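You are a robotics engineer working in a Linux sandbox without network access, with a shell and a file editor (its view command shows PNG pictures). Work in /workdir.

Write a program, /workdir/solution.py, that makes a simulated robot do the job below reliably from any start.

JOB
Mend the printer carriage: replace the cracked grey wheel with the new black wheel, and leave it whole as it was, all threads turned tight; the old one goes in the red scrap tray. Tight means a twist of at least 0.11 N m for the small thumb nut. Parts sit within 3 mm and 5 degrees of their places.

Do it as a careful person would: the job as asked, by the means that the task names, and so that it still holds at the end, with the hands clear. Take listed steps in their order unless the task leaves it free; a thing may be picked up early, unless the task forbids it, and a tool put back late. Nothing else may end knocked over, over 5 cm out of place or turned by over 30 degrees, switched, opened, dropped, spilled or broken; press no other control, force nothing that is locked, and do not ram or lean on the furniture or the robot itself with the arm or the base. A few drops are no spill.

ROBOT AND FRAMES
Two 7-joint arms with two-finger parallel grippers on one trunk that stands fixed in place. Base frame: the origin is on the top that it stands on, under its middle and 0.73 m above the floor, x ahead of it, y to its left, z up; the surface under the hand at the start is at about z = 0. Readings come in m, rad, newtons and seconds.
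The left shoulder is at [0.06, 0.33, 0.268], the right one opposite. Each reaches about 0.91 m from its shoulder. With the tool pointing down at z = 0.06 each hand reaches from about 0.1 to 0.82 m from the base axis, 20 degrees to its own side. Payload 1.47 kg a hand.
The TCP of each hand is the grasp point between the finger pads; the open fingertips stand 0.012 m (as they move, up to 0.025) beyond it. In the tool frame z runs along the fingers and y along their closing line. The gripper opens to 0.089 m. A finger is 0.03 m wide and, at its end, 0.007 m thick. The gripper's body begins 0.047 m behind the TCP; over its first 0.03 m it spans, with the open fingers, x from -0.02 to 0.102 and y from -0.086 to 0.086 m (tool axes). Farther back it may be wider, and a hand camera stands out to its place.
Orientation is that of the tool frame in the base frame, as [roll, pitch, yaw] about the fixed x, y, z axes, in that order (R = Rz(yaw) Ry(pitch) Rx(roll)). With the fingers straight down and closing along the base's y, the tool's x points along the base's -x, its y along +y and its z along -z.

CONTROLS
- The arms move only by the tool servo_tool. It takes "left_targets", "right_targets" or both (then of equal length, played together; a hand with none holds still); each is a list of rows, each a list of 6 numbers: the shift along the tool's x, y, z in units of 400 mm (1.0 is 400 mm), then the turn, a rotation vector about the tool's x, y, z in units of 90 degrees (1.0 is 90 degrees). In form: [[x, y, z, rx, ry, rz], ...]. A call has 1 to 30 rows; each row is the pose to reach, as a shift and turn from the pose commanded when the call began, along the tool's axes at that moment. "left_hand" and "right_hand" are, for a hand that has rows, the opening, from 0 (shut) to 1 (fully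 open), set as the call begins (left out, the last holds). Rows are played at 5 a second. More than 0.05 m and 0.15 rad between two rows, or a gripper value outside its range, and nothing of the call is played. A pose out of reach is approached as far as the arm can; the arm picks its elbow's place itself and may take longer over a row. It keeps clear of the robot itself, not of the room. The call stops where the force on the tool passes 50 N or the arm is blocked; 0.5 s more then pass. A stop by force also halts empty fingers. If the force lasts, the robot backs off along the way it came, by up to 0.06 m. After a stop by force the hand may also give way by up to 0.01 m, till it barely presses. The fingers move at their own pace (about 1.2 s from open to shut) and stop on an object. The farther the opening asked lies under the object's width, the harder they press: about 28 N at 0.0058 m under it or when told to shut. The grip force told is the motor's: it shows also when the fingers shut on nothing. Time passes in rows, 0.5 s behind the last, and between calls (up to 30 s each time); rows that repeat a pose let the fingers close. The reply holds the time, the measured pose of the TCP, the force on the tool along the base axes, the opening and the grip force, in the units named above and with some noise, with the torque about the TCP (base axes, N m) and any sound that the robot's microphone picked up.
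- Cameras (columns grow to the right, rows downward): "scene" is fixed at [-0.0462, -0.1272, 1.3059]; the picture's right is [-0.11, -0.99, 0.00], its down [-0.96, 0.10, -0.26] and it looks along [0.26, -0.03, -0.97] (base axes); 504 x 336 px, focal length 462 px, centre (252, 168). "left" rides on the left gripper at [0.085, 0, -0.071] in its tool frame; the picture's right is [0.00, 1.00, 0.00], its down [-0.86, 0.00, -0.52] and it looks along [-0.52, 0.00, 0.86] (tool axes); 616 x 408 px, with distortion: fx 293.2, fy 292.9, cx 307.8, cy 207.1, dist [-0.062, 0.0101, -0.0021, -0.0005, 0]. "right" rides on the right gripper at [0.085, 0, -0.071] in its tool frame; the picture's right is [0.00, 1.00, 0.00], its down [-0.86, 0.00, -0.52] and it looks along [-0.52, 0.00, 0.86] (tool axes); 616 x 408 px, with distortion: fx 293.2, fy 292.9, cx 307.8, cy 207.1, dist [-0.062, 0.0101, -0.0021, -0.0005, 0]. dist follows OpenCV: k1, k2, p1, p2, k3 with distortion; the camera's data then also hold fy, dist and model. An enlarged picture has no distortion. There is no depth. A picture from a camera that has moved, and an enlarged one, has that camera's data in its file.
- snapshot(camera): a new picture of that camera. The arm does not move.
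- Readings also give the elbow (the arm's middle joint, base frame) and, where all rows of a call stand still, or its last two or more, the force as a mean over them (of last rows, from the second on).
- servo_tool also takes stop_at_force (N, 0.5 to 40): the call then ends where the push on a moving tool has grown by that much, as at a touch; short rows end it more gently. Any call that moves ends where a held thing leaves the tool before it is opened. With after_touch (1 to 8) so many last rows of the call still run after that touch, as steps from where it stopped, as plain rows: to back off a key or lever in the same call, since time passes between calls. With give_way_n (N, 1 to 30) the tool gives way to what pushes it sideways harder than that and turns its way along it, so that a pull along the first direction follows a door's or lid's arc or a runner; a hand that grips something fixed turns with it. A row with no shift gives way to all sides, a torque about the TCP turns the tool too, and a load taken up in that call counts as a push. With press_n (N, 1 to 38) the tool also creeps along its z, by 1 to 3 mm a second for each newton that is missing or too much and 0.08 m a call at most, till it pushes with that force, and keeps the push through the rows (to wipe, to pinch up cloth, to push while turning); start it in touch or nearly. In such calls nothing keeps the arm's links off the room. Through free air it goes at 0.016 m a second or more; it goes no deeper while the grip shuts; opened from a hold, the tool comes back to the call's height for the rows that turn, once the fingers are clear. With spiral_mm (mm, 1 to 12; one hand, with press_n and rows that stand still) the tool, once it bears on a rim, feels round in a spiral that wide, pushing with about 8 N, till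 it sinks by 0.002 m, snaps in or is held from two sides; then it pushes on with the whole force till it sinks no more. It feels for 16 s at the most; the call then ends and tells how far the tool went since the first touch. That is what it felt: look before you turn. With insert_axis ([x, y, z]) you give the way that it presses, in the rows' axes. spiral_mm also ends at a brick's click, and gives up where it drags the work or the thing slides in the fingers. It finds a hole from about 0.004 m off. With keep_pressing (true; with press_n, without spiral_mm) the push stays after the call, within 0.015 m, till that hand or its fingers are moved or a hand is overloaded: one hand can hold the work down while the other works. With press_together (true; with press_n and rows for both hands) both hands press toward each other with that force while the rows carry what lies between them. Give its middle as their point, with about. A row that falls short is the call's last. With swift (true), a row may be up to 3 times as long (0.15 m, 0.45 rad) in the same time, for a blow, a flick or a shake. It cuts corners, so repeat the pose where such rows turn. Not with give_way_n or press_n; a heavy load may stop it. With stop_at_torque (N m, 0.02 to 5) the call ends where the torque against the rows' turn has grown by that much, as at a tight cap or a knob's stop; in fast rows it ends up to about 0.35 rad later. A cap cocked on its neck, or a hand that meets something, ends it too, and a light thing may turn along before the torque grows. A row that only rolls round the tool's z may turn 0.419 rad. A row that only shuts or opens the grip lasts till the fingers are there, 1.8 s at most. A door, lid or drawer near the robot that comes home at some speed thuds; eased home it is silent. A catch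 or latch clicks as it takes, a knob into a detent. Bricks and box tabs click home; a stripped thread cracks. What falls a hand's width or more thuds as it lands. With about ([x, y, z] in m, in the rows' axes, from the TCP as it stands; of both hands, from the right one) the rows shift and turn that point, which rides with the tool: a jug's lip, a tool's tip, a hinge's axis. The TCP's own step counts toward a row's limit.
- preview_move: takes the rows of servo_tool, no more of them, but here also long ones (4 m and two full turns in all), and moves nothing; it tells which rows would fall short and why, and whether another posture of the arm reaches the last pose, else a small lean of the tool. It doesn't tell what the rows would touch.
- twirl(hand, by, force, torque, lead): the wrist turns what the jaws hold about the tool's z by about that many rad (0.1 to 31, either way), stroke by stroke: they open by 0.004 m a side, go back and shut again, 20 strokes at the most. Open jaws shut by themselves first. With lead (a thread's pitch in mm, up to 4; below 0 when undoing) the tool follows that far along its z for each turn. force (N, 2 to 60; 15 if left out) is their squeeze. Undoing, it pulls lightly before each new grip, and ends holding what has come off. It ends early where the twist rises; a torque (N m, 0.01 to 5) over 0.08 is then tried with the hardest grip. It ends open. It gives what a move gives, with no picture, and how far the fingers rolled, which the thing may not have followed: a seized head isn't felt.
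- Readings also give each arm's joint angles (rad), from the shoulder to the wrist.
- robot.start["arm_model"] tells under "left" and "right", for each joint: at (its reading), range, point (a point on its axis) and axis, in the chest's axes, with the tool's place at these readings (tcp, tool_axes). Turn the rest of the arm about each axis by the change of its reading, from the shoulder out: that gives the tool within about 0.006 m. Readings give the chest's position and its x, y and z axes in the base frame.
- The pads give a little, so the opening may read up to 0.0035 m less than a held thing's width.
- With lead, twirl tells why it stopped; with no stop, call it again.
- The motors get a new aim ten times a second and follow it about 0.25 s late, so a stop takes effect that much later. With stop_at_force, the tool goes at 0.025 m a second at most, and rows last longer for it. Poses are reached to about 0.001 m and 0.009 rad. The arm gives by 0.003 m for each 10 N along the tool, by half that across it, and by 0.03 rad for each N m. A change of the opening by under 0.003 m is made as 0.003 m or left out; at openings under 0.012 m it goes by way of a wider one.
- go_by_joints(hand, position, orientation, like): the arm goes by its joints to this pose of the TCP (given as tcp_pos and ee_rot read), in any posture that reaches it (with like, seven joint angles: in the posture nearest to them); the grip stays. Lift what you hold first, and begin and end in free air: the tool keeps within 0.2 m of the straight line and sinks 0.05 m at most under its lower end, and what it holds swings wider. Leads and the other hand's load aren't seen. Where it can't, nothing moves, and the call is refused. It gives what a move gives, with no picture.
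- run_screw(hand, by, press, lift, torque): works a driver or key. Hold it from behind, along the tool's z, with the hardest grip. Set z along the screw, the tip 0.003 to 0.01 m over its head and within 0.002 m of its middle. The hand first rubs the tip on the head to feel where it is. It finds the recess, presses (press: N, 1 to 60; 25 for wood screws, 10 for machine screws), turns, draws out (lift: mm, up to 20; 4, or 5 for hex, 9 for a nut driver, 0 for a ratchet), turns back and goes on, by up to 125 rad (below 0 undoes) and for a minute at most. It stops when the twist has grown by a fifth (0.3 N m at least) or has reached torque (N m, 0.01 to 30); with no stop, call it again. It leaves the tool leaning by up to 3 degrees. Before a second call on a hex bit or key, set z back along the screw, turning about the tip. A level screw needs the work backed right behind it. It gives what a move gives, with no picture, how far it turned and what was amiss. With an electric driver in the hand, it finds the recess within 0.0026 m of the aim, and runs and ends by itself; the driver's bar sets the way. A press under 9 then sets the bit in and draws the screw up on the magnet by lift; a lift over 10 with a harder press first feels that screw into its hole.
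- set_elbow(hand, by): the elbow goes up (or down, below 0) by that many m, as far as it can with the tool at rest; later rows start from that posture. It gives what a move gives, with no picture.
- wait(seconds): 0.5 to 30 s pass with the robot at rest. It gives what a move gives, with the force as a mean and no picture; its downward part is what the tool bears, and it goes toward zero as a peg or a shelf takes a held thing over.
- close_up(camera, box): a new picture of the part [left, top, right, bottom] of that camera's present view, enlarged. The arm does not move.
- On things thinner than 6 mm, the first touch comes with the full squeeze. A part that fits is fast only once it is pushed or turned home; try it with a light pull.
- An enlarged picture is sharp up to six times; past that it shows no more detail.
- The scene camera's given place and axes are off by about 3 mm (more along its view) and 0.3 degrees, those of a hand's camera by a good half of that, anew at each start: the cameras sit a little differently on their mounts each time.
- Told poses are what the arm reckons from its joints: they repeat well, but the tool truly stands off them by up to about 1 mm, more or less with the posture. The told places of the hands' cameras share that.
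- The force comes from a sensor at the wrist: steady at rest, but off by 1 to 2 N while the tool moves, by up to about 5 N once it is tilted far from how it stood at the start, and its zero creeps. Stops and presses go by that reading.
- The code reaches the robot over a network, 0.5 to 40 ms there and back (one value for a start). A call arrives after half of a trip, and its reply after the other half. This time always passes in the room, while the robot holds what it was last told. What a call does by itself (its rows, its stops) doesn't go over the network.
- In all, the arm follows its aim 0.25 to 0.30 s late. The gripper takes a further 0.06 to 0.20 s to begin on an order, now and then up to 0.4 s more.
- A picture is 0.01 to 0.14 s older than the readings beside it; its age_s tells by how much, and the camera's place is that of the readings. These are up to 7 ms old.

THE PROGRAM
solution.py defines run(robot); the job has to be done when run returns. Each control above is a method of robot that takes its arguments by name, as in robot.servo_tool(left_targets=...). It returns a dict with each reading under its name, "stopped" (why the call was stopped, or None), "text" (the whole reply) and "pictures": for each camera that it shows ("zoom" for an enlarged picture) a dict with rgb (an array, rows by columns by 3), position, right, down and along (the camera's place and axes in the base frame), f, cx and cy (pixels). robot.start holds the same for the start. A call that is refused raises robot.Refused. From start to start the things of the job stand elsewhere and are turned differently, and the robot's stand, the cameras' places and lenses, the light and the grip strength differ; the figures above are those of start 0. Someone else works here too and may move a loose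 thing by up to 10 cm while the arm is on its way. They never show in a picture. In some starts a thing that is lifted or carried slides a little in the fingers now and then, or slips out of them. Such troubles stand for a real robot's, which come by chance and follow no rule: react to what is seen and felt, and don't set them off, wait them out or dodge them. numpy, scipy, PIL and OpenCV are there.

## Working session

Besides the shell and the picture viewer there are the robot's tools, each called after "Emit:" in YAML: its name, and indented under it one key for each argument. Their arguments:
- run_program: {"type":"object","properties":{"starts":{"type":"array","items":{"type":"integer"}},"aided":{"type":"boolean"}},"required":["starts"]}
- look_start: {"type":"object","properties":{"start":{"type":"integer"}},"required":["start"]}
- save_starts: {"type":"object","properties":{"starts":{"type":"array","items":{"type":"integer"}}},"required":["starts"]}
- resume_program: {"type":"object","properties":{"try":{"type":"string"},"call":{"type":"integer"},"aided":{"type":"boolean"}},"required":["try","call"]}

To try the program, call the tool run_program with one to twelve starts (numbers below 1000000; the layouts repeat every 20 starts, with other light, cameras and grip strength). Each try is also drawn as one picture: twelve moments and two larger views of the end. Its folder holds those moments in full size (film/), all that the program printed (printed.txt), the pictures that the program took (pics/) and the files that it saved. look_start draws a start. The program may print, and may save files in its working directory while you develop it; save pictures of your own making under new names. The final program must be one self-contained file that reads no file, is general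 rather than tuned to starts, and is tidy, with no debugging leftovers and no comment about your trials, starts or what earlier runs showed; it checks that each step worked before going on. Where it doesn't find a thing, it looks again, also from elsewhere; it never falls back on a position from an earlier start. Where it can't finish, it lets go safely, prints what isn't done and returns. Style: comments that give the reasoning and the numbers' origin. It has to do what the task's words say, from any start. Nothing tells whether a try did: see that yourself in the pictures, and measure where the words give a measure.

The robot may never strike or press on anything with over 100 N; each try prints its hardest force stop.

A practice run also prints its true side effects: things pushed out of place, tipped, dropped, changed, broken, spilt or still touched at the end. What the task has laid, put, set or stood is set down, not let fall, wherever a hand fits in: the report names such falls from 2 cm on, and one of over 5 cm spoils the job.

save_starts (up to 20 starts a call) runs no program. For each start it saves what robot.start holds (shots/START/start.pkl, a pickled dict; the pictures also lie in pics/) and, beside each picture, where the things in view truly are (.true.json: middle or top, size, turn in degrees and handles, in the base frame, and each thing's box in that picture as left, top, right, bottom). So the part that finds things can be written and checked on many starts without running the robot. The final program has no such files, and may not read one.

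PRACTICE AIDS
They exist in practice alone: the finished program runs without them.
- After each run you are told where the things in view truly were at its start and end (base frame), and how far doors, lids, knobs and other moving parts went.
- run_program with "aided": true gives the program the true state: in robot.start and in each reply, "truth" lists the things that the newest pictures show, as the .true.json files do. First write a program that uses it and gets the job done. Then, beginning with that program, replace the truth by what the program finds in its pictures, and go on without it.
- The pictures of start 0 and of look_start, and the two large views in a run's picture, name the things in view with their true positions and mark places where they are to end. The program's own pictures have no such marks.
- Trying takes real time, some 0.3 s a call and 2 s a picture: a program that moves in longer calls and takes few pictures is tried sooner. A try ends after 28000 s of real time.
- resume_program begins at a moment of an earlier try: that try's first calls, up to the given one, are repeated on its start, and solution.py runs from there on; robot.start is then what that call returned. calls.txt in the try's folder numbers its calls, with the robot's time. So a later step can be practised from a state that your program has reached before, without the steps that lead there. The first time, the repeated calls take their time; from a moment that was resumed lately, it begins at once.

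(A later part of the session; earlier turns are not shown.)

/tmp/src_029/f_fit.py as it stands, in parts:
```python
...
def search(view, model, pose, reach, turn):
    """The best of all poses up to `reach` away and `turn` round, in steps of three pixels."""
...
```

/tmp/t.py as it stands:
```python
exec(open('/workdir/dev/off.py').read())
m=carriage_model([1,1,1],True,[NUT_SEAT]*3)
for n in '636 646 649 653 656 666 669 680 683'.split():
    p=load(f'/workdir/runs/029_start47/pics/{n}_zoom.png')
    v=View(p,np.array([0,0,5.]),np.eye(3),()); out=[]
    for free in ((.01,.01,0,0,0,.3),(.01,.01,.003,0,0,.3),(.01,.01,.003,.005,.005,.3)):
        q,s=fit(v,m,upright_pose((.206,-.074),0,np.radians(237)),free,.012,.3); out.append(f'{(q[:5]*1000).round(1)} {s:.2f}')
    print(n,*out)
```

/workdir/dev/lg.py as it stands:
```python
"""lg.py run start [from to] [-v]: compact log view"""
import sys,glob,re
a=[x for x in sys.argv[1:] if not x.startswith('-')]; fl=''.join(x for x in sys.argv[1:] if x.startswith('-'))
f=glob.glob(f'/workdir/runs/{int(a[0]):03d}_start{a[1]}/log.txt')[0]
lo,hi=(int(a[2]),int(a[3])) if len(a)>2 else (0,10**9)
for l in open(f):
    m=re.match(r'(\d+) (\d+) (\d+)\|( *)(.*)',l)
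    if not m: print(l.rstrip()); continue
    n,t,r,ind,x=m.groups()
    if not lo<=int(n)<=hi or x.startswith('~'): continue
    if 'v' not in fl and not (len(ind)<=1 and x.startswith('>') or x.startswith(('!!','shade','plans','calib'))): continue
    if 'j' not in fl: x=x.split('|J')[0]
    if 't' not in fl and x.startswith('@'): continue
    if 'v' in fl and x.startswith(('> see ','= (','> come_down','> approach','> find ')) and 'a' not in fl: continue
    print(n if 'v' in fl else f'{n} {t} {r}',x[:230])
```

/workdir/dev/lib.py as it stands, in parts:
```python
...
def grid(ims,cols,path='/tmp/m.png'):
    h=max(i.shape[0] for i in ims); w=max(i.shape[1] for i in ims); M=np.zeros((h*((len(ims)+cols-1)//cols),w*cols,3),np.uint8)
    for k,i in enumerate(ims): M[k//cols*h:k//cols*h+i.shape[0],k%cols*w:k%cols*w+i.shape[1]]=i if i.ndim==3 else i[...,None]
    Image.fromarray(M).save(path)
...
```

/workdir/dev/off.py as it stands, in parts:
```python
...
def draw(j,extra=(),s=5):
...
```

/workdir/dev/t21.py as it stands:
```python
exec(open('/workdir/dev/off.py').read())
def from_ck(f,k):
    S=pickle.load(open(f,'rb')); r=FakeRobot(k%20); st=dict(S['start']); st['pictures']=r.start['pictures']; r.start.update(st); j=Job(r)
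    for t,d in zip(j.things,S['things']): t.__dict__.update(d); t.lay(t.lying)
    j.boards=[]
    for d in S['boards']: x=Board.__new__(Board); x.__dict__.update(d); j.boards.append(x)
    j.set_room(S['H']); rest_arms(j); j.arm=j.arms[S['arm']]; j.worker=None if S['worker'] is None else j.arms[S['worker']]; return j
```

```bash
cd /workdir; python dev/lg.py 29 50 352 379 -vt | cut -c1-190 | grep -v "= (" | sed 's/stopped in row \([0-9]*\).*/STOP\1/' | tail -34; python dev/lg.py 29 50 603 624 -v | cut -c1-130 | grep -v " fit" | head -30
```

```text
352 # se r n=1 P 276.0,-294.1,169.7 -45 F -0.3,-0.2,-0.4 T 0.0 w 0.0236  
353 # se r n=2 P 275.1,-293.4,128.2 -45 F -0.3,-0.4,-0.1 T 0.0 w 0.0236  
354 # se r force=8 n=1 P 275.2,-293.3,128.4 -45 F -0.2,-0.2,-0.1 T 0.0 w 0.0236  
355 # se r force=8 n=1 P 275.3,-294.7,128.2 -45 F -0.2,-0.4,-0.1 T -0.01 w 0.0236  
355 > see_in_hand 
356 @ clos r he 285,-302,44/-130 wh 277,-296,105/103 wh 327,-301,59/-130 wh 291,-344,59/-130 pl 360,-23,6/-75 nu 301,-440,7/-83 nu 302,-181,7/40 nu 361,-142,7/110 GW 236,-93,9/-85 tr 237,-93
356 fit 275.3,-295.6,100.5 -60.5 d 0.3,-1.0,0.9,5.7,3.1,0.0 s 0.96
356 = True
357 # se r force=6 n=1 P 275.2,-292.5,118.2 -45 F -0.4,-0.1,0.0 T 0.0 w 0.0236  
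358 # se r force=4.0 n=20 P 275.4,-292.8,115.3 -45 F -0.4,-0.3,0.3 T -0.01 w 0.0236 STOP4
359 # se r n=1 P 274.9,-293.8,118.3 -45 F -0.1,-0.3,0.0 T 0.0 w 0.0236  
360 # se r force=6 n=1 P 276.2,-293.4,117.9 -45 F -0.1,0.0,0.0 T 0.0 w 0.0236  
361 # se r force=4.0 n=20 P 275.8,-293.7,114.5 -45 F -0.7,-0.1,-0.3 T 0.0 w 0.0236 STOP5
362 # se r n=1 P 276.6,-293.5,118.1 -45 F -0.2,-0.5,0.0 T 0.0 w 0.0236  
363 # se r force=6 n=1 P 273.9,-293.0,117.8 -45 F -0.4,-0.3,-0.2 T 0.0 w 0.0236  
364 # se r force=4.0 n=20 P 274.5,-293.1,114.7 -45 F -0.2,-0.3,-0.3 T 0.0 w 0.0236 STOP7
365 # se r n=1 P 273.5,-293.3,117.6 -45 F -0.1,-0.4,0.1 T -0.01 w 0.0236  
366 # se r force=6 n=1 P 275.6,-291.8,117.7 -45 F -0.5,-0.4,0.0 T -0.01 w 0.0236  
367 # se r force=4.0 n=20 P 275.8,-292.1,115.4 -45 F -0.6,-0.3,0.1 T -0.01 w 0.0236 STOP5
368 # se r n=1 P 275.2,-291.9,118.7 -45 F -0.1,-0.2,-0.2 T -0.01 w 0.0236  
369 # se r force=6 n=1 P 274.5,-293.5,118.6 -45 F -0.3,-0.4,-0.2 T -0.01 w 0.0236  
370 # se r force=6 n=1 P 274.3,-294.6,117.5 -46 F -0.3,-0.1,-0.2 T 0.0 w 0.0236  
371 # se r force=4.0 n=20 P 274.8,-294.2,115.4 -45 F -0.1,-0.4,-0.1 T -0.01 w 0.0236 STOP5
372 # se r n=1 P 273.5,-294.3,118.5 -45 F -0.2,-0.3,-0.1 T -0.01 w 0.0236  
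373 # se r force=6 n=1 P 274.4,-291.3,118.5 -46 F -0.3,-0.3,0.1 T -0.01 w 0.0236  
374 # se r force=6 n=1 P 274.3,-291.4,118.4 -45 F -0.4,-0.4,-0.2 T -0.01 w 0.0236  
375 # se r force=4.0 n=20 P 274.8,-291.8,115.4 -46 F -0.5,-0.7,0.1 T -0.01 w 0.0236 STOP4
376 # se r n=1 P 274.0,-292.2,118.1 -46 F -0.2,-0.2,-0.2 T -0.01 w 0.0236  
377 # se r force=6 n=1 P 275.9,-294.4,118.1 -45 F -0.3,-0.2,0.1 T 0.0 w 0.0236  
378 # se r force=4.0 n=20 P 275.6,-294.6,115.8 -46 F -0.3,0.1,0.2 T -0.01 w 0.0236 STOP5
379 # se r n=1 P 275.6,-294.4,117.6 -46 F -0.2,-0.3,-0.1 T -0.01 w 0.0236  
379 !! the black wheel doesn't go over its stud
379 > let_go 
603 > put_on  thumb nut 2
603 > fetch  thumb nut 2 right <2>
603 > turn_over  thumb nut 2 right
603 > take  thumb nut 2 right (-1) (-0.1745, -0.0090)
603 > pick_up  thumb nut 2 (-1) ((-0.1745, -0.0090))
604 # se r hand=0.382 n=2 P 258.5,-476.2,199.8 -150 F 0.2,-0.1,0.2 T 0.0 w 0.034  
605 # se r force=8 hand=0.382 n=4 P 258.5,-476.1,88.2 -150 F 0.2,-0.2,0.3 T 0.0 w 0.034  
607 # se r force=8 n=1 P 262.8,-473.1,88.0 -150 F 0.1,-0.4,0.3 T 0.01 w 0.034  
608 # se r force=8 n=1 P 262.9,-473.3,63.4 -150 F 0.6,-0.2,0.4 T 0.01 w 0.034  
609 # se r force=8 n=2 P 268.0,-471.2,32.7 -150 F 0.1,0.4,0.7 T -0.02 w 0.034  
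610 # se r force=8 n=1 P 267.8,-471.2,29.0 -150 F 0.4,0.1,0.2 T 0.0 w 0.034  
611 # se r force=8 n=1 P 267.5,-470.8,28.9 -150 F 0.3,-0.1,0.4 T 0.01 w 0.034  
611 > grab  thumb nut 2 [ 0.2793 -0.4638  0.      0.      0.      0.    ]
612 # se r hand=0.18 n=1 P 267.9,-470.6,28.7 -150 F 0.1,0.1,0.3 T 0.0 w 0.022  
613 # se r n=2 P 263.3,-472.4,68.1 -150 F 0.2,0.0,-0.1 T -0.01 w 0.022  
613 > park  right (-1) (-0.1745, -0.0090)
614 # se r n=6 P 262.3,-472.3,259.8 -150 F 0.1,0.0,0.1 T -0.01 w 0.022  
615 # se r n=7 P 330.4,-266.4,259.6 -150 F 0.1,-0.3,0.1 T 0.0 w 0.022  
616 # se r n=15 P 376.6,-61.8,260.2 -76 F 0.2,0.0,-0.3 T -0.04 w 0.022  
617 # se r force=8 n=6 P 375.7,-62.4,61.5 -75 F -0.1,-0.2,-0.3 T 0.01 w 0.022  
617 > set_down  [ 0.3805 -0.0806  0.0343  0.0001  0.0016  0.2605] 0.0000 False
618 # se r force=6 n=1 P 376.3,-63.5,41.8 -75 F 0.2,-0.1,-0.2 T -0.03 w 0.022  
619 # se r force=4.0 n=20 P 376.6,-62.5,30.6 -75 F 0.4,-0.1,0.6 T -0.06 w 0.022 stopped in row 13 (right hand): the force on the t
620 # se r hand=0.382 n=1 P 376.6,-62.5,30.6 -75 F 0.3,-0.1,0.2 T -0.03 w 0.034  
621 # se r n=2 P 367.6,-28.5,47.9 -75 F 0.3,-0.1,0.3 T -0.06 w 0.034  
621 > inspect  thumb nut 2 [ 0.3814 -0.0807  0.      0.      0.      0.2605]
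621 !! the right arm can't get out of the way
621 > let_go 
622 # se r hand=0.382 n=1 P 367.3,-28.1,47.9 -75 F 0.3,-0.3,0.2 T -0.04 w 0.034  
623 # se r n=1 P 362.9,-10.8,55.7 -75 F 0.1,-0.5,-0.2 T -0.02 w 0.034  
```

```bash
cd /workdir; cat dev/t21.py > /tmp/t.py; cat >> /tmp/t.py <<'E'
ims=[]
for k,n in ((50,702),(44,543),(47,573),(46,319)):
    j=from_ck(f'/workdir/runs/029_start{k}/ck{n}.pkl',k); ims.append(draw(j,s=4))
grid(ims,2)
E
python /tmp/t.py
```

```text
(no output)
```

View /tmp/m.png

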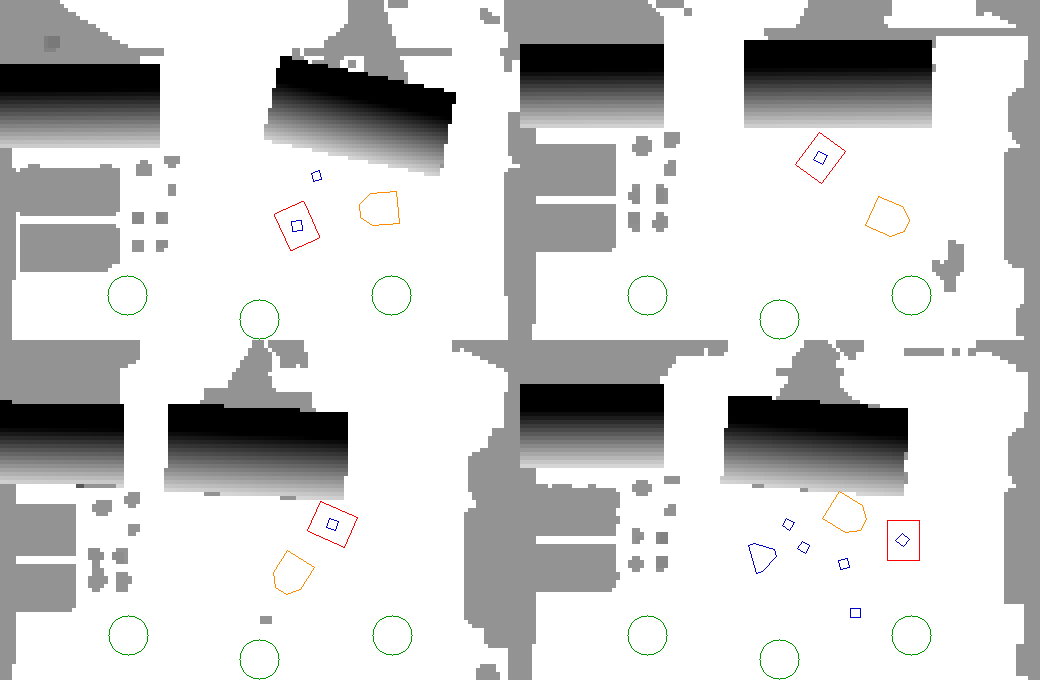

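```bash
cd /workdir; cat > dev/st.py <<'E'
import glob,re,sys
for f in sorted(sum((glob.glob(f'/workdir/runs/{a}*/log.txt') for a in sys.argv[1:]),[])):
    out=[];cur=None;tw=[];mode=None
    for l in open(f):
        if '> thread_on' in l: cur=[re.search(r'thread_on +(\w+ \w+)',l)[1].split()[-1][0],0]; out.append(cur)
        elif cur and 'force=4.0' in l: cur[1]+=1
        elif re.search(r'> (let_go|screw_down)',l): cur=None
        if '> tighten' in l: mode='t'
        if mode and '> come_down' in l: tw.append(0)
        if mode and '# tw' in l: tw[-1]+=1
    print(f[14:26],' '.join(f'{a}{b}' for a,b in out),'| twirls',tw)
E
python dev/st.py 018 020 027 029; python dev/lg.py 29 45 -v | grep "# tw" | cut -c1-420 | sed -n '1p;4p;$p'; grep "# tw" runs/029_start45/log.txt | tail -1 | cut -c1-520
```

```text
018_start0/l w2 p2 | twirls []
018_start10/  | twirls []
018_start2/l w2 p2 n1 n1 n1 | twirls [1, 6, 1]
018_start9/l w2 p2 n1 n3 n1 | twirls [6, 1, 1, 0]
020_start24/ w2 p2 | twirls []
020_start30/  | twirls []
020_start34/ w2 p2 n1 n1 n1 | twirls [7, 6, 1, 0]
020_start36/ w2 p2 n1 n1 n1 | twirls [0, 1, 2, 7]
027_start34/ p2 n1 n1 | twirls []
029_start41/ w2 p2 n1 n5 n5 | twirls [1, 1, 1]
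029_start43/  | twirls []
029_start44/ w2 p2 n1 n1 n1 | twirls [0, 0, 0, 0, 0, 0]
029_start45/ w4 p1 n1 n1 n1 | twirls [1, 1, 1, 0]
029_start46/  | twirls []
029_start47/ w5 p2 n1 n4 n1 | twirls []
029_start50/ w7 w2 p2 n1 n1 n0 n0 n0 n0 | twirls []
029_start56/ w2 p2 n1 n3 n1 | twirls [1, 1, 1, 0]
89 # tw r by=-0.5 force=60 torque=0.5 lead=-0.8 P 317.8,-188.2,104.2 -36 F -0.4,-0.0,-0.1 T 0.01 w 0.0328 fingers rolled: -0.506 strokes: 1 
119 # tw r by=-0.5 force=60 torque=0.5 lead=-0.8 P 367.7,-182.9,104.4 29 F -0.3,-0.1,0.1 T 0.01 w 0.0335 fingers rolled: -0.506 strokes: 1 
586 # tw r by=0.5 force=15 torque=0.165 lead=0.8 P 369.4,-193.6,104.1 -3 F -0.6,-0.7,0.2 T 0.01 w 0.0335 fingers rolled: 0.017 strokes: 2 stopped: the twist at the wrist rose to the torque asked for 
586 1155 3245|  # tw r by=0.5 force=15 torque=0.165 lead=0.8 P 369.4,-193.6,104.1 -3 F -0.6,-0.7,0.2 T 0.01 w 0.0335 fingers rolled: 0.017 strokes: 2 stopped: the twist at the wrist rose to the torque asked for |J 0.69,-0.24,-0.28,2.68,-0.11,0.69,0.55
```

```bash
cd /workdir; ls; wc -l src/*; cat dev/build.sh; cat dev/ed.py; nproc
```

```text
dev
pics
runs
shots
solution.py
src
start0
    13 src/a_head.py
   129 src/b_geom.py
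   131 src/c_room.py
   108 src/d_parts.py
   291 src/e_survey.py
   229 src/f_fit.py
   302 src/g_arm.py
   105 src/h_plan.py
   299 src/i_bench.py
   561 src/j_job.py
  2168 total
#!/bin/bash
# build.sh [final | TRIES 'STEPS lambda' extra.py]
cd /workdir; cat src/*.py > solution.py
if [ "$1" != final ]; then
 printf '\nTRIES=%s\nSTEPS=%s\n' "${1:-6}" "${2:-lambda s:s}" >> solution.py; cat dev/dbg.py >> solution.py
 [ -n "$3" ] && cat "$3" >> solution.py
fi
python -c "import ast;ast.parse(open('/workdir/solution.py').read())" && wc -l solution.py
import os
os.chdir('/workdir')
def sub(path, old, new):
    path='src/'+[f for f in os.listdir('src') if f.startswith(path)][0] if len(path)==1 else path
    s=open(path).read(); assert s.count(old)==1,(path,old,s.count(old)); open(path,'w').write(s.replace(old,new))
2
```

```bash
cd /workdir; cat src/j_job.py
```

```text
# ----------------------------------------------------------------------------
# The job. Each step begins from the state that the bench is in, so a step that failed can be run again.
# ----------------------------------------------------------------------------

RUN_GRIP, RUN_OPEN = 0.020, 0.028  # short jaw moves for running a nut; they still squeeze it with 20 N
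RUN_SINK = 0.0004  # aiming this much low keeps the joints' steps from lifting the carriage by its nut
TIGHT = 0.165  # N m: half as much again as the 0.11 asked for


class Job(Bench):
    def __init__(self, robot):
        super().__init__(robot)
        self.worker = None   # the arm that takes the carriage apart
        self.holding = None  # the plan by which the other arm is at the carriage
        self.home = None     # where the carriage stood before it was touched
        self.loose, self.tight = [], []

    def steps(self):
        """(what it is for, how it is done), in the order of the leaflet's assembly, backward and then forward."""
        steps = [("find the carriage, the new wheel and the tray", self.find_all), ("break the nuts loose", self.loosen)]
        steps += [(f"take off the {part.name}", functools.partial(self.take_off, part)) for part in (*self.nuts, self.plate)]
        steps += [("tell the cracked wheel from the others", self.pick_out_old), ("scrap the cracked wheel", self.scrap)]
        steps += [(f"put on the {part.name}", functools.partial(self.put_on, part)) for part in (self.new, self.plate, *self.nuts)]
        return steps + [("turn the nuts tight", self.tighten), ("put the carriage back in its place", self.go_home),
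                        ("see that the cracked wheel is in the tray", self.scrap)]

    def find_all(self):
        for arm in self.arms:
            arm.move(at(arm.position, max(arm.position[2], HIGH_Z)))
        for _ in range(3):
            self.survey()
            if not self.missing():
                return
        raise Stuck(f"the {self.missing()[0].name} is nowhere to be seen")

    # ---- picking up and setting down

    def grasps(self, arm, thing, pose, sides=(1, -1), style=UPRIGHT):
        """The clear tool poses for taking a thing at a pose; its neighbours on the carriage leave room all round."""
        if thing is self.plate:  # the fingers can only move away from where its limbs meet
            sides = [side for side in sides if side * style[1] >= 0]
        skip = [thing, self.carriage] if pose[2] > 0.04 else [thing]
        # The plate's better side comes first: with its bar toward the camera, all three holes are in view.
        return [tool for side in sides[:1 if thing.round else 2] for tool in arm.clear_poses(
            [tool_pose(p, thing.grasp(side, style)) for p in thing.spun(pose)], thing.opening, skip)]

    def grab(self, thing, pose):
        arm = self.arm
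        arm.grip(thing.width - SQUEEZE)
        if not -0.004 < arm.width - thing.width < 0.003:
            raise Stuck(f"the fingers didn't shut on the {thing.name}")
        arm.span = thing.width
        # The jaws have drawn it to their middle.
        origin, axes = grasp_of(pose, arm.position, arm.frame)
        arm.carry(thing, arm.load_pose((origin - [0, (origin + axes @ thing.pinch)[1], 0], axes)))

    def pick_up(self, thing, sides=(1, -1), styles=(UPRIGHT,)):
        def poses():
            return (pose for style in styles for pose in self.grasps(self.arm, thing, thing.pose, sides, style))

        position, frame = self.approach(thing, poses, thing.opening)
        self.come_down(position, frame, thing, 0.035)
        self.grab(thing, thing.pose)
        self.arm.move(position + 0.01 * UP - 0.03 * frame[:, 2])

    def pick_up_anyhow(self, thing, arms):
        """Picks a thing up in whatever grasp is clear."""
        self.room.allow_for(placed(thing.pose, thing.pinch), thing.width / 2)
        try:
            for pinch, style, arm in itertools.product(thing.pinches(), STYLES, arms):
                thing.pinch_at(*pinch)
                if self.grasps(arm, thing, thing.pose, style=style):
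                    self.employ(arm)
                    return self.pick_up(thing, styles=(style, *STYLES))
        finally:
            thing.pinch_at(*thing.usual_pinch)
        if thing.gap_to(placed(self.carriage.pose, self.carriage.corners(5))).min() < 0.03:
            self.make_room(thing)
        raise Stuck(f"neither hand gets at the {thing.name}")

    def take(self, thing, arm, sides, style):
        """Picks a thing up in a certain grasp; by way of a better place if it lies awkwardly for that."""
        if not self.grasps(arm, thing, thing.pose, sides, style):
            self.pick_up_anyhow(thing, (arm, arm.other))
            self.park(arm, sides, style)
        self.employ(arm)
        self.pick_up(thing, sides, (style,))

    def turn_over(self, part, arm):
        """Turns a part that lies wrong about the jaws' closing line, till it topples the rest of the way by itself.

        At the table the hand can lean from -40 degrees, where its camera gets low, to 65; 0.02 m higher, to 75.
        """
        if part is self.plate:  # 115 degrees stand it on its bar's edge, well past its tipping point
            take, side, leave, beside = (np.radians(-40), -0.008), 1, (np.radians(75), 0.0), (0, 0.018, 0.02)
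        else:                   # 75 degrees bring a disc from its top onto its side, and from there onto its foot
            take, side, leave, beside = (np.radians(-10), -0.009), -1, (np.radians(65), -0.009), (0, 0, 0)
        self.take(part, arm, (-1,), take)
        part.lay("on its side" if part.round else "upright")
        origin, axes = part.grasp(side, leave)
        arm.grasp = origin - axes @ beside, axes  # where it will come to lie
        self.park(arm, *([] if part.lying == "upright" else [(-1,), take]), look=False)
        self.inspect(part, upright_pose(part.pose, 0.0, part.pose[5]))

    def fetch(self, thing, arm, sides=(1, -1)):
        """Gets a thing from the table into an arm's upright hand, the right way up; unless it is back on its stud."""
        for _ in range(6):
            self.find(thing)
            if thing.foot is not None:
                return
            if thing.lying == "upright":
                return self.take(thing, arm, sides, UPRIGHT)
            self.turn_over(thing, arm)
        raise Stuck(f"the {thing.name} won't lie the right way up")

    def set_down(self, xy, level, look=True):
        """Lowers the load, level, till it bears on what is at this height; lets go, and draws back."""
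        arm, part = self.arm, self.arm.load
        margin = 0.004 if look and self.see_in_hand() else 0.015
        position, frame = tool_pose(upright_pose(xy, level + margin, arm.load_pose()[5]), arm.grasp)
        arm.move(position, frame, stop_at_force=6)
        if not arm.feel_down(margin + 0.012):
            raise Stuck(f"there is nothing to bear the {part.name}")
        pose, arm.load = arm.load_pose(), None
        part.pose = upright_pose(pose, np.clip(pose[2], level - 0.0015, level + 0.0015), pose[5])
        arm.grip(part.opening)
        arm.shift(-0.04 * arm.frame[:, 2])

    def park(self, taker=None, sides=(1, -1), style=UPRIGHT, look=True):
        """Sets the load down on bare table near the carriage, where `taker` can pick it up again."""
        arm, part = self.arm, self.arm.load
        middle = (part.corners().min(0) + part.corners().max(0)) / 2 * [1, 1, 0]
        radius = np.linalg.norm((part.corners() - middle)[:, :2], axis=1).max()
        spots = np.array([(x, y, 0.008) for x in np.arange(0.12, 0.6, 0.02) for y in np.arange(-0.44, 0.45, 0.02)])
        # The open fingers reach 0.032 m from their middle, and need to pass by the neighbours.
        spots = spots[(self.room.gap_to(spots) > radius + 0.032) & ~on_robot(spots[:, :2], self.feet, radius + 0.12)]
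        # The carriage may yet swing round and creep: its corners then sweep 0.08 m from its middle.
        near = arm.position if self.carriage.pose is None else placed(self.carriage.pose, at(DECK_MIDDLE, 0))
        away = np.linalg.norm(spots[:, :2] - near[:2], axis=1)
        spots = spots[np.argsort(away + 0.3 * np.abs(spots[:, 0] - 0.3) + (away < 0.08 + radius + 0.032))]

        def goals():
            for spot in spots:
                poses = [upright_pose(spot - rot_z(yaw) @ middle, 0.0, yaw) for yaw in ALL_ROUND]
                for position, frame in arm.clear_poses([tool_pose(p, arm.grasp) for p in poses], part.opening)[:8]:
                    pose = upright_pose(position + frame @ arm.grasp[0], 0.0, yaw_of(frame @ arm.grasp[1]))
                    if self.grasps(taker or arm, part, pose, sides, style):
                        yield position + 0.035 * UP, frame

        if not arm.travel(itertools.islice(goals(), 60)):
            raise Stuck(f"there is no free place for the {part.name}")
        self.set_down(arm.load_pose(), 0.0, look)

    def put_down(self):
        for arm in (arm for arm in self.arms if arm.load):
            self.employ(arm)
            self.park()

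    # ---- the carriage as a whole

    def route(self, target):
        """(arm, grasp, poses) for carrying the carriage low over the table to a pose, or None."""
        carriage, start = self.carriage, self.carriage.pose
        change = np.r_[(target - start)[:2], 0, 0, 0, wrap(target[5] - start[5])]
        across = np.array([-change[1], change[0], 0, 0, 0, 0])
        # Close to an arm's column, the wrist has to lean away: over the carriage's front, where nothing stands high.
        grasps = [carriage.grasp(1), carriage.grasp(-1), carriage.grasp(1, (0.35, 0.0))]
        for bend in (0, 1, -1, 2, -2) if np.linalg.norm(across) > 0.06 else (0,):  # straight, else in a bow
            way = [start + k * change + bend * k * (1 - k) * across for k in np.linspace(0, 1, 9)]
            gaps = [self.room.gap_to(placed(pose, carriage.corners(5)), [carriage]).min() for pose in way]
            if min(gaps) < min(0.01, gaps[0], max(gaps[-1], 0)) - 0.002:
                continue
            for grasp, arm in itertools.product(grasps, (self.arm, self.arm.other)):
                poses = [tool_pose(pose, grasp) for pose in way]
                if all(arm.clear_poses([pose], FULL_OPEN, [carriage], 0.07) for pose in poses) and arm.clear_poses(
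                        self.vantages(carriage, *poses[0]), FULL_OPEN, rise=0.0):
                    if np.ptp([arm.kinematics.inverse(*pose)[6] for pose in poses]) < np.pi:
                        return arm, grasp, way
        return None

    def shift(self, arm, grasp, way):
        """Carries the carriage along a route, 0.004 m over the table."""
        carriage = self.carriage
        self.employ(arm)
        position, frame = self.approach(carriage, lambda: [tool_pose(carriage.pose, grasp)], FULL_OPEN)
        if not same_place(carriage.pose, way[0], 0.015, 0.15):
            raise Stuck("the carriage was moved")
        self.home = carriage.pose if self.home is None else self.home
        self.come_down(position, frame, carriage, 0.06)
        self.grab(carriage, carriage.pose)
        stops = [arm.aim, (position + 0.004 * UP, frame)]
        stops += [tool_pose(upright_pose(pose, arm.table_z + 0.004, pose[5]), arm.grasp) for pose in way[1:]]
        if arm.follow([pose for a, b in zip(stops, stops[1:]) for pose in line(*a, *b, 0.01)], stop_at_force=8):
            raise Stuck("the carriage met something")
        self.let_go()

    def go_home(self):
        """Back to where it stood, or as near as the things round that place allow."""
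        self.find(self.carriage)
        self.look_at_carriage()
        if same_place(self.carriage.pose, self.home, 0.015, 0.2):
            return
        near = [self.home, *itertools.takewhile(lambda p: same_place(p, self.home, 0.04, 0.4), nearby_poses(self.home, 0.015, 0.17))]
        route = next(filter(None, map(self.route, near)), None)
        if route:
            self.shift(*route)
            self.look_at_carriage()
        if not same_place(self.carriage.pose, self.home, 0.04, 0.45):
            raise Stuck("the carriage isn't back in its place")

    def plans(self, pose):
        """Plans for holding the carriage at a pose. An arm that also gets at the wheel and the tray is the better worker."""
        plans = []
        for arm in self.arms:
            bonus = 0.002 * arm.calibrated + 0.002 * sum(
                arm.kinematics.inverse(at(thing.pose, GRIP_RISE), tool_frame(0)) is not None
                for thing in (self.new, self.tray) if thing.pose is not None)
            plans += [(plan.merit + bonus, plan) for plan in plan_holds(arm, self.carriage, pose)]
        return [plan for _, plan in sorted(plans, key=lambda item: -item[0])]

    def make_room(self, beside=None):
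        """Shifts the carriage to the nearest pose at which both hands get at it, and a hand at the thing beside it."""
        for pose in nearby_poses(self.carriage.pose, 0.05, 0.5):
            shell = placed(pose, self.carriage.corners(5))
            clear = self.room.gap_to(shell, [self.carriage]).min() > 0.015 and not (beside and beside.gap_to(shell).min() < 0.04)
            route = self.route(pose) if clear and not on_robot(pose[None, :2], self.feet, 0.15)[0] else None
            if route and any(plan.gap > 0.007 for plan in self.plans(pose)):
                return self.shift(*route)
        raise Stuck("there is no place where both hands get at the carriage")

    def hold(self):
        """One hand pinches the deck: alone, the carriage spins at 0.05 N m, well under what a tight nut takes."""
        self.look_at_carriage()
        plans = self.plans(self.carriage.pose)
        if not plans:
            self.make_room()
            self.look_at_carriage()
            plans = self.plans(self.carriage.pose)
        planned = self.carriage.pose
        for plan in plans:
            worker, holder = plan.worker, plan.worker.other
            self.employ(worker)
            self.calibrate()
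            holder.grip(FULL_OPEN)
            if worker.rest() and holder.jump([stops[::-1] + [plan.before] for stops in holder.stops_above(plan.before)]):
                break
        else:
            raise Stuck("no hand has a clear way to hold the carriage")
        self.holding, self.worker = plan, worker
        self.over_nut(self.nuts[0], 0.0)
        if not same_place(self.carriage.pose, planned, 0.008, 0.08):
            raise Stuck("the carriage was moved")
        self.home = self.carriage.pose if self.home is None else self.home
        position, frame, width = hold_pose(self.carriage.pose, plan.side, plan.slope)
        holder.settle(backed_off(position, frame), frame, stop_at_force=8)
        holder.settle(position, frame, stop_at_force=6)
        holder.grip(width - SQUEEZE)
        if not -0.004 < holder.width - width < 0.003:
            raise Stuck("the fingers didn't shut on the deck")

    def let_go(self):
        """Brings the hands clear: empty jaws open and draw back, and a hand at the deck goes to rest."""
        arm, holder = self.arm, self.holding and self.holding.worker.other
        if holder:
            holder.grip(FULL_OPEN)
        if arm.load is self.carriage:
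            arm.feel_down(0.008)
            pose, arm.load = arm.load_pose(), None
            self.carriage.pose = upright_pose(pose, arm.table_z, pose[5])
        if arm.position[2] < CARRY_Z - 0.01:
            if not arm.load and arm.width < FULL_OPEN - 0.002:
                arm.grip(arm.width + 0.012 if arm.width > 0.04 else max(arm.width, 0.034))
            arm.shift(-0.02 * arm.frame[:, 2])
            arm.move(at(arm.position, max(arm.position[2], CARRY_Z)))
        if holder:
            holder.other.rest()
            holder.move(*holder.kinematics.forward(self.holding.before)[:2], step=0.012)
            self.holding = None
            self.employ(holder.other)

    # ---- nuts

    def over_nut(self, nut, roll):
        """The pose for wrenching a nut, `roll` from the middle of the room that the holding hand leaves."""
        def poses():
            yaw = self.carriage.pose[5] + self.holding.yaws[nut.stud] - roll
            return [(self.on_stud(nut)[:3] + GRIP_RISE * UP, tool_frame(yaw))]

        return self.approach(self.carriage, poses, NUT_OPEN)

    def loosen(self):
        self.hold()
        for nut in (nut for nut in self.nuts if nut not in self.loose):
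            position, frame = self.over_nut(nut, WRENCH_ROLL / 2)
            self.come_down(position, frame, self.carriage)
            for _ in range(4):
                self.arm.twirl(-0.5, 60, 0.5)
                self.arm.settle(position, frame, NUT_OPEN)
                # The fingers may have slipped round a nut that stayed tight; a loose one turns with 0.02 N m.
                self.arm.grip(RUN_GRIP)
                stiff = self.arm.roll(-0.5, step=0.1, stop_at_torque=0.06)
                self.arm.grip(NUT_OPEN)
                if not stiff:
                    self.loose.append(nut)
                    break
                self.arm.settle(position, frame)
            else:
                raise Stuck(f"the {nut.name} doesn't come loose")
        self.let_go()

    def tighten(self):
        self.hold()
        for nut in (nut for nut in self.nuts if nut not in self.tight):
            position, frame = self.over_nut(nut, -WRENCH_ROLL / 2)
            self.come_down(position, frame, self.carriage)
            for _ in range(16):  # over a turn, in case the running ended early
                if "rose to the torque asked for" in self.arm.twirl(0.5, 15, TIGHT):
                    self.tight.append(nut)
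                    break
                self.arm.settle(position, frame, NUT_OPEN)
            else:
                raise Stuck(f"the {nut.name} doesn't get tight")
        self.let_go()

    def free_rolls(self, nut, seed=None):
        """The working arm's stances over a nut, and the first and last of those that it can roll through."""
        stances, other = rolled_stances(self.arm.kinematics, self.on_stud(nut, 0), seed), self.arm.other.stance()
        first, last = free_stroke([min(self.room.gap(s, [self.carriage]), s.gap_to_arm(other)) for s in stances])
        if ROLLS[last] - ROLLS[first] < 1.0:
            raise Stuck(f"there is no room to turn the {nut.name}")
        return stances, first, last

    def mid_stroke(self, nut, foot):
        """Tool poses on a nut, from the middle of its free roll outward."""
        stances, first, last = self.free_rolls(nut)
        order = sorted(range(first, last + 1, 3), key=lambda k: abs(2 * k - first - last))
        return [(self.on_stud(nut, foot)[:3] + GRIP_RISE * UP, stances[k].frame) for k in order]

    def run_nut(self, nut, angle, sink, step=0.4, **options):
        """Runs the nut between the jaws along its thread, in strokes as long as the wrist allows; ends gripping it.

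        Each stroke aims `sink` lower than the thread would lead it. Tells whether one was stopped.
        """
        arm, sense = self.arm, np.sign(angle)
        _, first, last = self.free_rolls(nut, arm.joints)
        now, (begin, end) = arm.joints[6] * arm.kinematics.roll_sense, ROLLS[[first, last]][::int(sense)]
        angle, pressed = abs(angle), 0.0
        while angle > 0.05:
            if (end - now) * sense < min(angle, 0.5):
                back = min(abs(end - begin), angle) - (end - now) * sense
                if arm.roll(-sense * back, RUN_OPEN, -pressed):
                    raise Stuck(f"the {arm.name} hand met something")
                now, pressed = now - sense * back, 0.0
            turn = min(angle, (end - now) * sense, 25 * step)
            if arm.roll(sense * turn, RUN_GRIP, sink - pressed, LEAD, step, **options):
                return True
            now, angle, pressed = now + sense * turn, angle - turn, sink
            nut.foot = float(np.clip(nut.foot - sense * turn * LEAD, NUT_SEAT, NUT_FREE))
        return False

    def unscrew(self, nut):
        arm = self.arm
        position, frame = self.approach(self.carriage, lambda: self.mid_stroke(nut, nut.foot), NUT_OPEN)
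        self.come_down(position, frame, self.carriage)
        empty, angle = arm.bearing(), (NUT_FREE - nut.foot) / LEAD + 3.0
        for _ in range(4):
            if self.run_nut(nut, -angle, RUN_SINK):
                raise Stuck(f"the {arm.name} hand met something")
            # Pulled up, a nut that is still on its thread tips the 3 N carriage; a free one weighs 0.4 N.
            arm.rows([[0, 0, -0.002, 0, 0, 0]])
            free = arm.bearing() > empty - 1.1
            if free:
                self.grab(nut, upright_pose(arm.position, arm.position[2] - GRIP_RISE))
                return self.draw_off(empty)
            arm.rows([[0, 0, 0.0016, 0, 0, 0]])
            angle = 2 * np.pi
        raise Stuck(f"the {nut.name} doesn't come off its thread")

    def screw_down(self, nut):
        """Runs a nut down till it is snug. The jaws are round it."""
        # Where the thread takes hold is known to 2 rad or so; from there on, slow rows keep the late stop small.
        self.run_nut(nut, (nut.foot - NUT_SEAT) / LEAD - 3.0, RUN_SINK) if nut.foot > NUT_SEAT + 3.5 * LEAD else None
        self.run_nut(nut, 12.0, 0.0012, 0.1, stop_at_torque=0.04)
        self.arm.grip(NUT_OPEN)

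    # ---- parts off and on

    def draw_off(self, empty):
        """Lifts the load off its stud, and makes sure that the carriage stays behind."""
        arm = self.arm
        start, rise = arm.aim[0], STUD_TOP + 0.006 - arm.load_pose()[2]
        for up in (0.004, rise):
            arm.move(start + up * UP, step=0.004)
            if arm.bearing() < empty - 1.6:
                part, foot = arm.load, arm.load_pose()[2] - up
                arm.move(start, step=0.002)
                arm.load, part.foot = None, foot
                raise Stuck(f"the {part.name} takes the carriage with it")
        arm.move(at(start, CARRY_Z))

    def lift_off(self, part):
        """Takes a part off the carriage, if it is on."""
        self.employ(self.worker)
        self.find(part)
        if part.foot is not None and part in self.nuts:
            self.unscrew(part)
        elif part.foot is not None:
            position, frame = self.approach(self.carriage, lambda: self.grasps(self.arm, part, self.on_stud(part)), part.opening)
            self.come_down(position, frame, self.carriage, 0.045)
            empty = self.arm.bearing()
            self.grab(part, self.on_stud(part))
            self.draw_off(empty)

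    def take_off(self, part):
        self.lift_off(part)
        if self.arm.load:
            self.park()

    def pick_out_old(self):
        """The grey tyre is the lightest of the three."""
        self.look_at_carriage()
        view = self.arm.close_up(self.carriage.model, self.carriage.pose, 0.004)
        shades = [tyre_shade(view, upright_pose(spot, spot[2])) for spot in placed(self.carriage.pose, np.c_[STUDS, [WHEEL_SEAT] * 3])]
        if max(shades) < 1.3 * np.median(shades):
            self.arm.roll(-np.copysign(1.2, self.arm.joints[6] * self.arm.kinematics.roll_sense))
            raise Stuck("no wheel looks greyer than the others")
        self.old.stud = self.new.stud = int(np.argmax(shades))

    def in_tray(self):
        """Looks whether the old wheel lies in the tray."""
        if self.old.pose is None or self.old.pose[2] < TRAY_FLOOR / 2 or not self.hover(self.old.pose, 0.16):
            return False
        self.see(self.old, self.old.pose)
        if self.old.pose is None:
            self.tray.pose, self.tray.last_seen = None, self.old.last_seen  # it may have been moved with the tray
            self.find(self.tray)
            self.find(self.old)
        return self.old.pose is not None and self.old.pose[2] > TRAY_FLOOR / 2

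    def scrap(self):
        def poses(arm):
            return self.grasps(arm, self.old, upright_pose(self.tray.pose, TRAY_FLOOR))

        if self.old.foot is not None or self.old in self.missing():
            self.lift_off(self.old)
        if self.in_tray():
            return
        self.find(self.tray)
        arm = next((arm for arm in (self.arm, self.arm.other) if poses(arm)), self.arm)
        if self.arm.load and arm is not self.arm:
            self.park(arm)
        if not arm.load:
            self.fetch(self.old, arm)
        position, frame = self.approach(self.tray, lambda: poses(arm), self.old.opening)
        if not arm.travel([(position + 0.04 * UP, frame)]):
            raise Stuck("there is no clear way into the tray")
        self.set_down(self.tray.pose, TRAY_FLOOR)
        if not self.in_tray():
            raise Stuck("the grey wheel isn't in the tray")

    def thread_on(self, part, foot):
        """Lowers the load over its stud till it bears at this height. The jaws stay shut."""
        arm = self.arm

        def poses():
            if part in self.nuts:
                return self.mid_stroke(part, foot)
            targets = [tool_pose(pose, arm.grasp) for pose in part.spun(self.on_stud(part, foot))]
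            return arm.clear_poses(targets, part.opening, [self.carriage])

        _, frame = self.approach(self.carriage, poses, part.opening)
        yaw = yaw_of(frame @ arm.grasp[1]) if part.round else self.carriage.pose[5]
        self.come_down(*tool_pose(upright_pose(self.on_stud(part, 0), STUD_TOP + 0.012, yaw), arm.grasp), self.carriage, 0.0)
        if not self.see_in_hand():
            raise Stuck(f"the {part.name} sits askew in the fingers")
        yaw = arm.load_pose()[5] if part.round else yaw
        above = self.on_stud(part, STUD_TOP + 0.002)
        # The chamfers find a stud from 0.001 m off; if it bears on the stud's end instead, try a ring of that size.
        for nudge in [np.zeros(3)] + [0.0012 * rot_z(k * np.pi / 3)[:, 0] for k in (0, 3, 1, 4, 2, 5)]:
            position, frame = tool_pose(upright_pose(above[:3] + nudge, above[2], yaw), arm.grasp)
            arm.settle(position, frame, stop_at_force=6)
            for force in (4.0, 10.0):
                height = arm.load_pose()[2] - self.carriage.pose[2]
                arm.feel_down(height - foot + 0.002, force)
                height = arm.load_pose()[2] - self.carriage.pose[2]
                if height < foot + 0.0018:
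                    arm.load, part.foot = None, foot
                    return
                if height > STUD_TOP - 0.002:
                    break
            arm.move(position, frame, step=0.004)
        raise Stuck(f"the {part.name} doesn't go over its stud")

    def put_on(self, part):
        arm, is_nut = self.worker, part in self.nuts
        if part.foot is not None and not is_nut:  # it has stuck on its way down
            self.lift_off(part)
        if part.foot is None:
            self.find(self.carriage)
            sides = [side for side in (1, -1) if self.grasps(arm, part, self.on_stud(part, part.seat), [side])]
            self.fetch(part, arm, sides or (1, -1))
        self.employ(arm)
        if arm.load:
            self.thread_on(part, NUT_FREE if is_nut else part.seat)
            origin, axes = arm.grasp
            # A nut that isn't on the wrist's axis would be dragged round in a circle; grip it anew.
            if not is_nut or np.hypot(*origin[:2]) > 0.0008 or axes[2, 2] > -0.9995:
                arm.grip(part.opening)
                if is_nut:
                    arm.settle(self.on_stud(part)[:3] + GRIP_RISE * UP, tool_frame(yaw_of(arm.frame)), stop_at_force=8)
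        elif is_nut:
            self.come_down(*self.approach(self.carriage, lambda: self.mid_stroke(part, part.foot), NUT_OPEN), self.carriage)
        if is_nut:
            self.screw_down(part)
        self.let_go()
        self.look_at_carriage()
        self.see_on_stud(part)
        if part.foot is None or part.foot > part.seat + (0.0015 if is_nut else 0.0025):
            part.last_seen = self.on_stud(part, 0)[:2]
            raise Stuck(f"the {part.name} isn't down on its seat")
        part.foot = part.seat

    # ---- the whole

    def attempt(self, step, tries=6):
        """Runs a step; after a mishap, clears the hands and runs it again."""
        for tried in range(tries):
            try:
                if tried:
                    self.let_go()
                    self.put_down()
                if tried in (2, 4):
                    self.survey()  # a shadow may have passed for an obstacle
                return step()
            except Stuck as trouble:
                print(f"Mishap: {trouble}.")
                if tried == tries - 1:
                    raise

    def clear_away(self):
        """Sets down what is held and brings both arms to rest, as far as that can be done."""
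        for action in (self.let_go, self.put_down, self.let_go, self.arm.rest, self.arm.other.rest):
            try:
                action()
            except Stuck as trouble:
                print(f"While clearing away: {trouble}.")


def run(robot):
    job = Job(robot)
    steps = job.steps()
    for done, (_, step) in enumerate(steps):
        try:
            job.attempt(step)
        except Stuck:
            print("Not done: " + "; ".join(purpose for purpose, _ in steps[done:]) + ".")
            break
    else:
        print("The new wheel is on, the nuts are tight, and the old wheel is in the tray.")
    job.clear_away()
```

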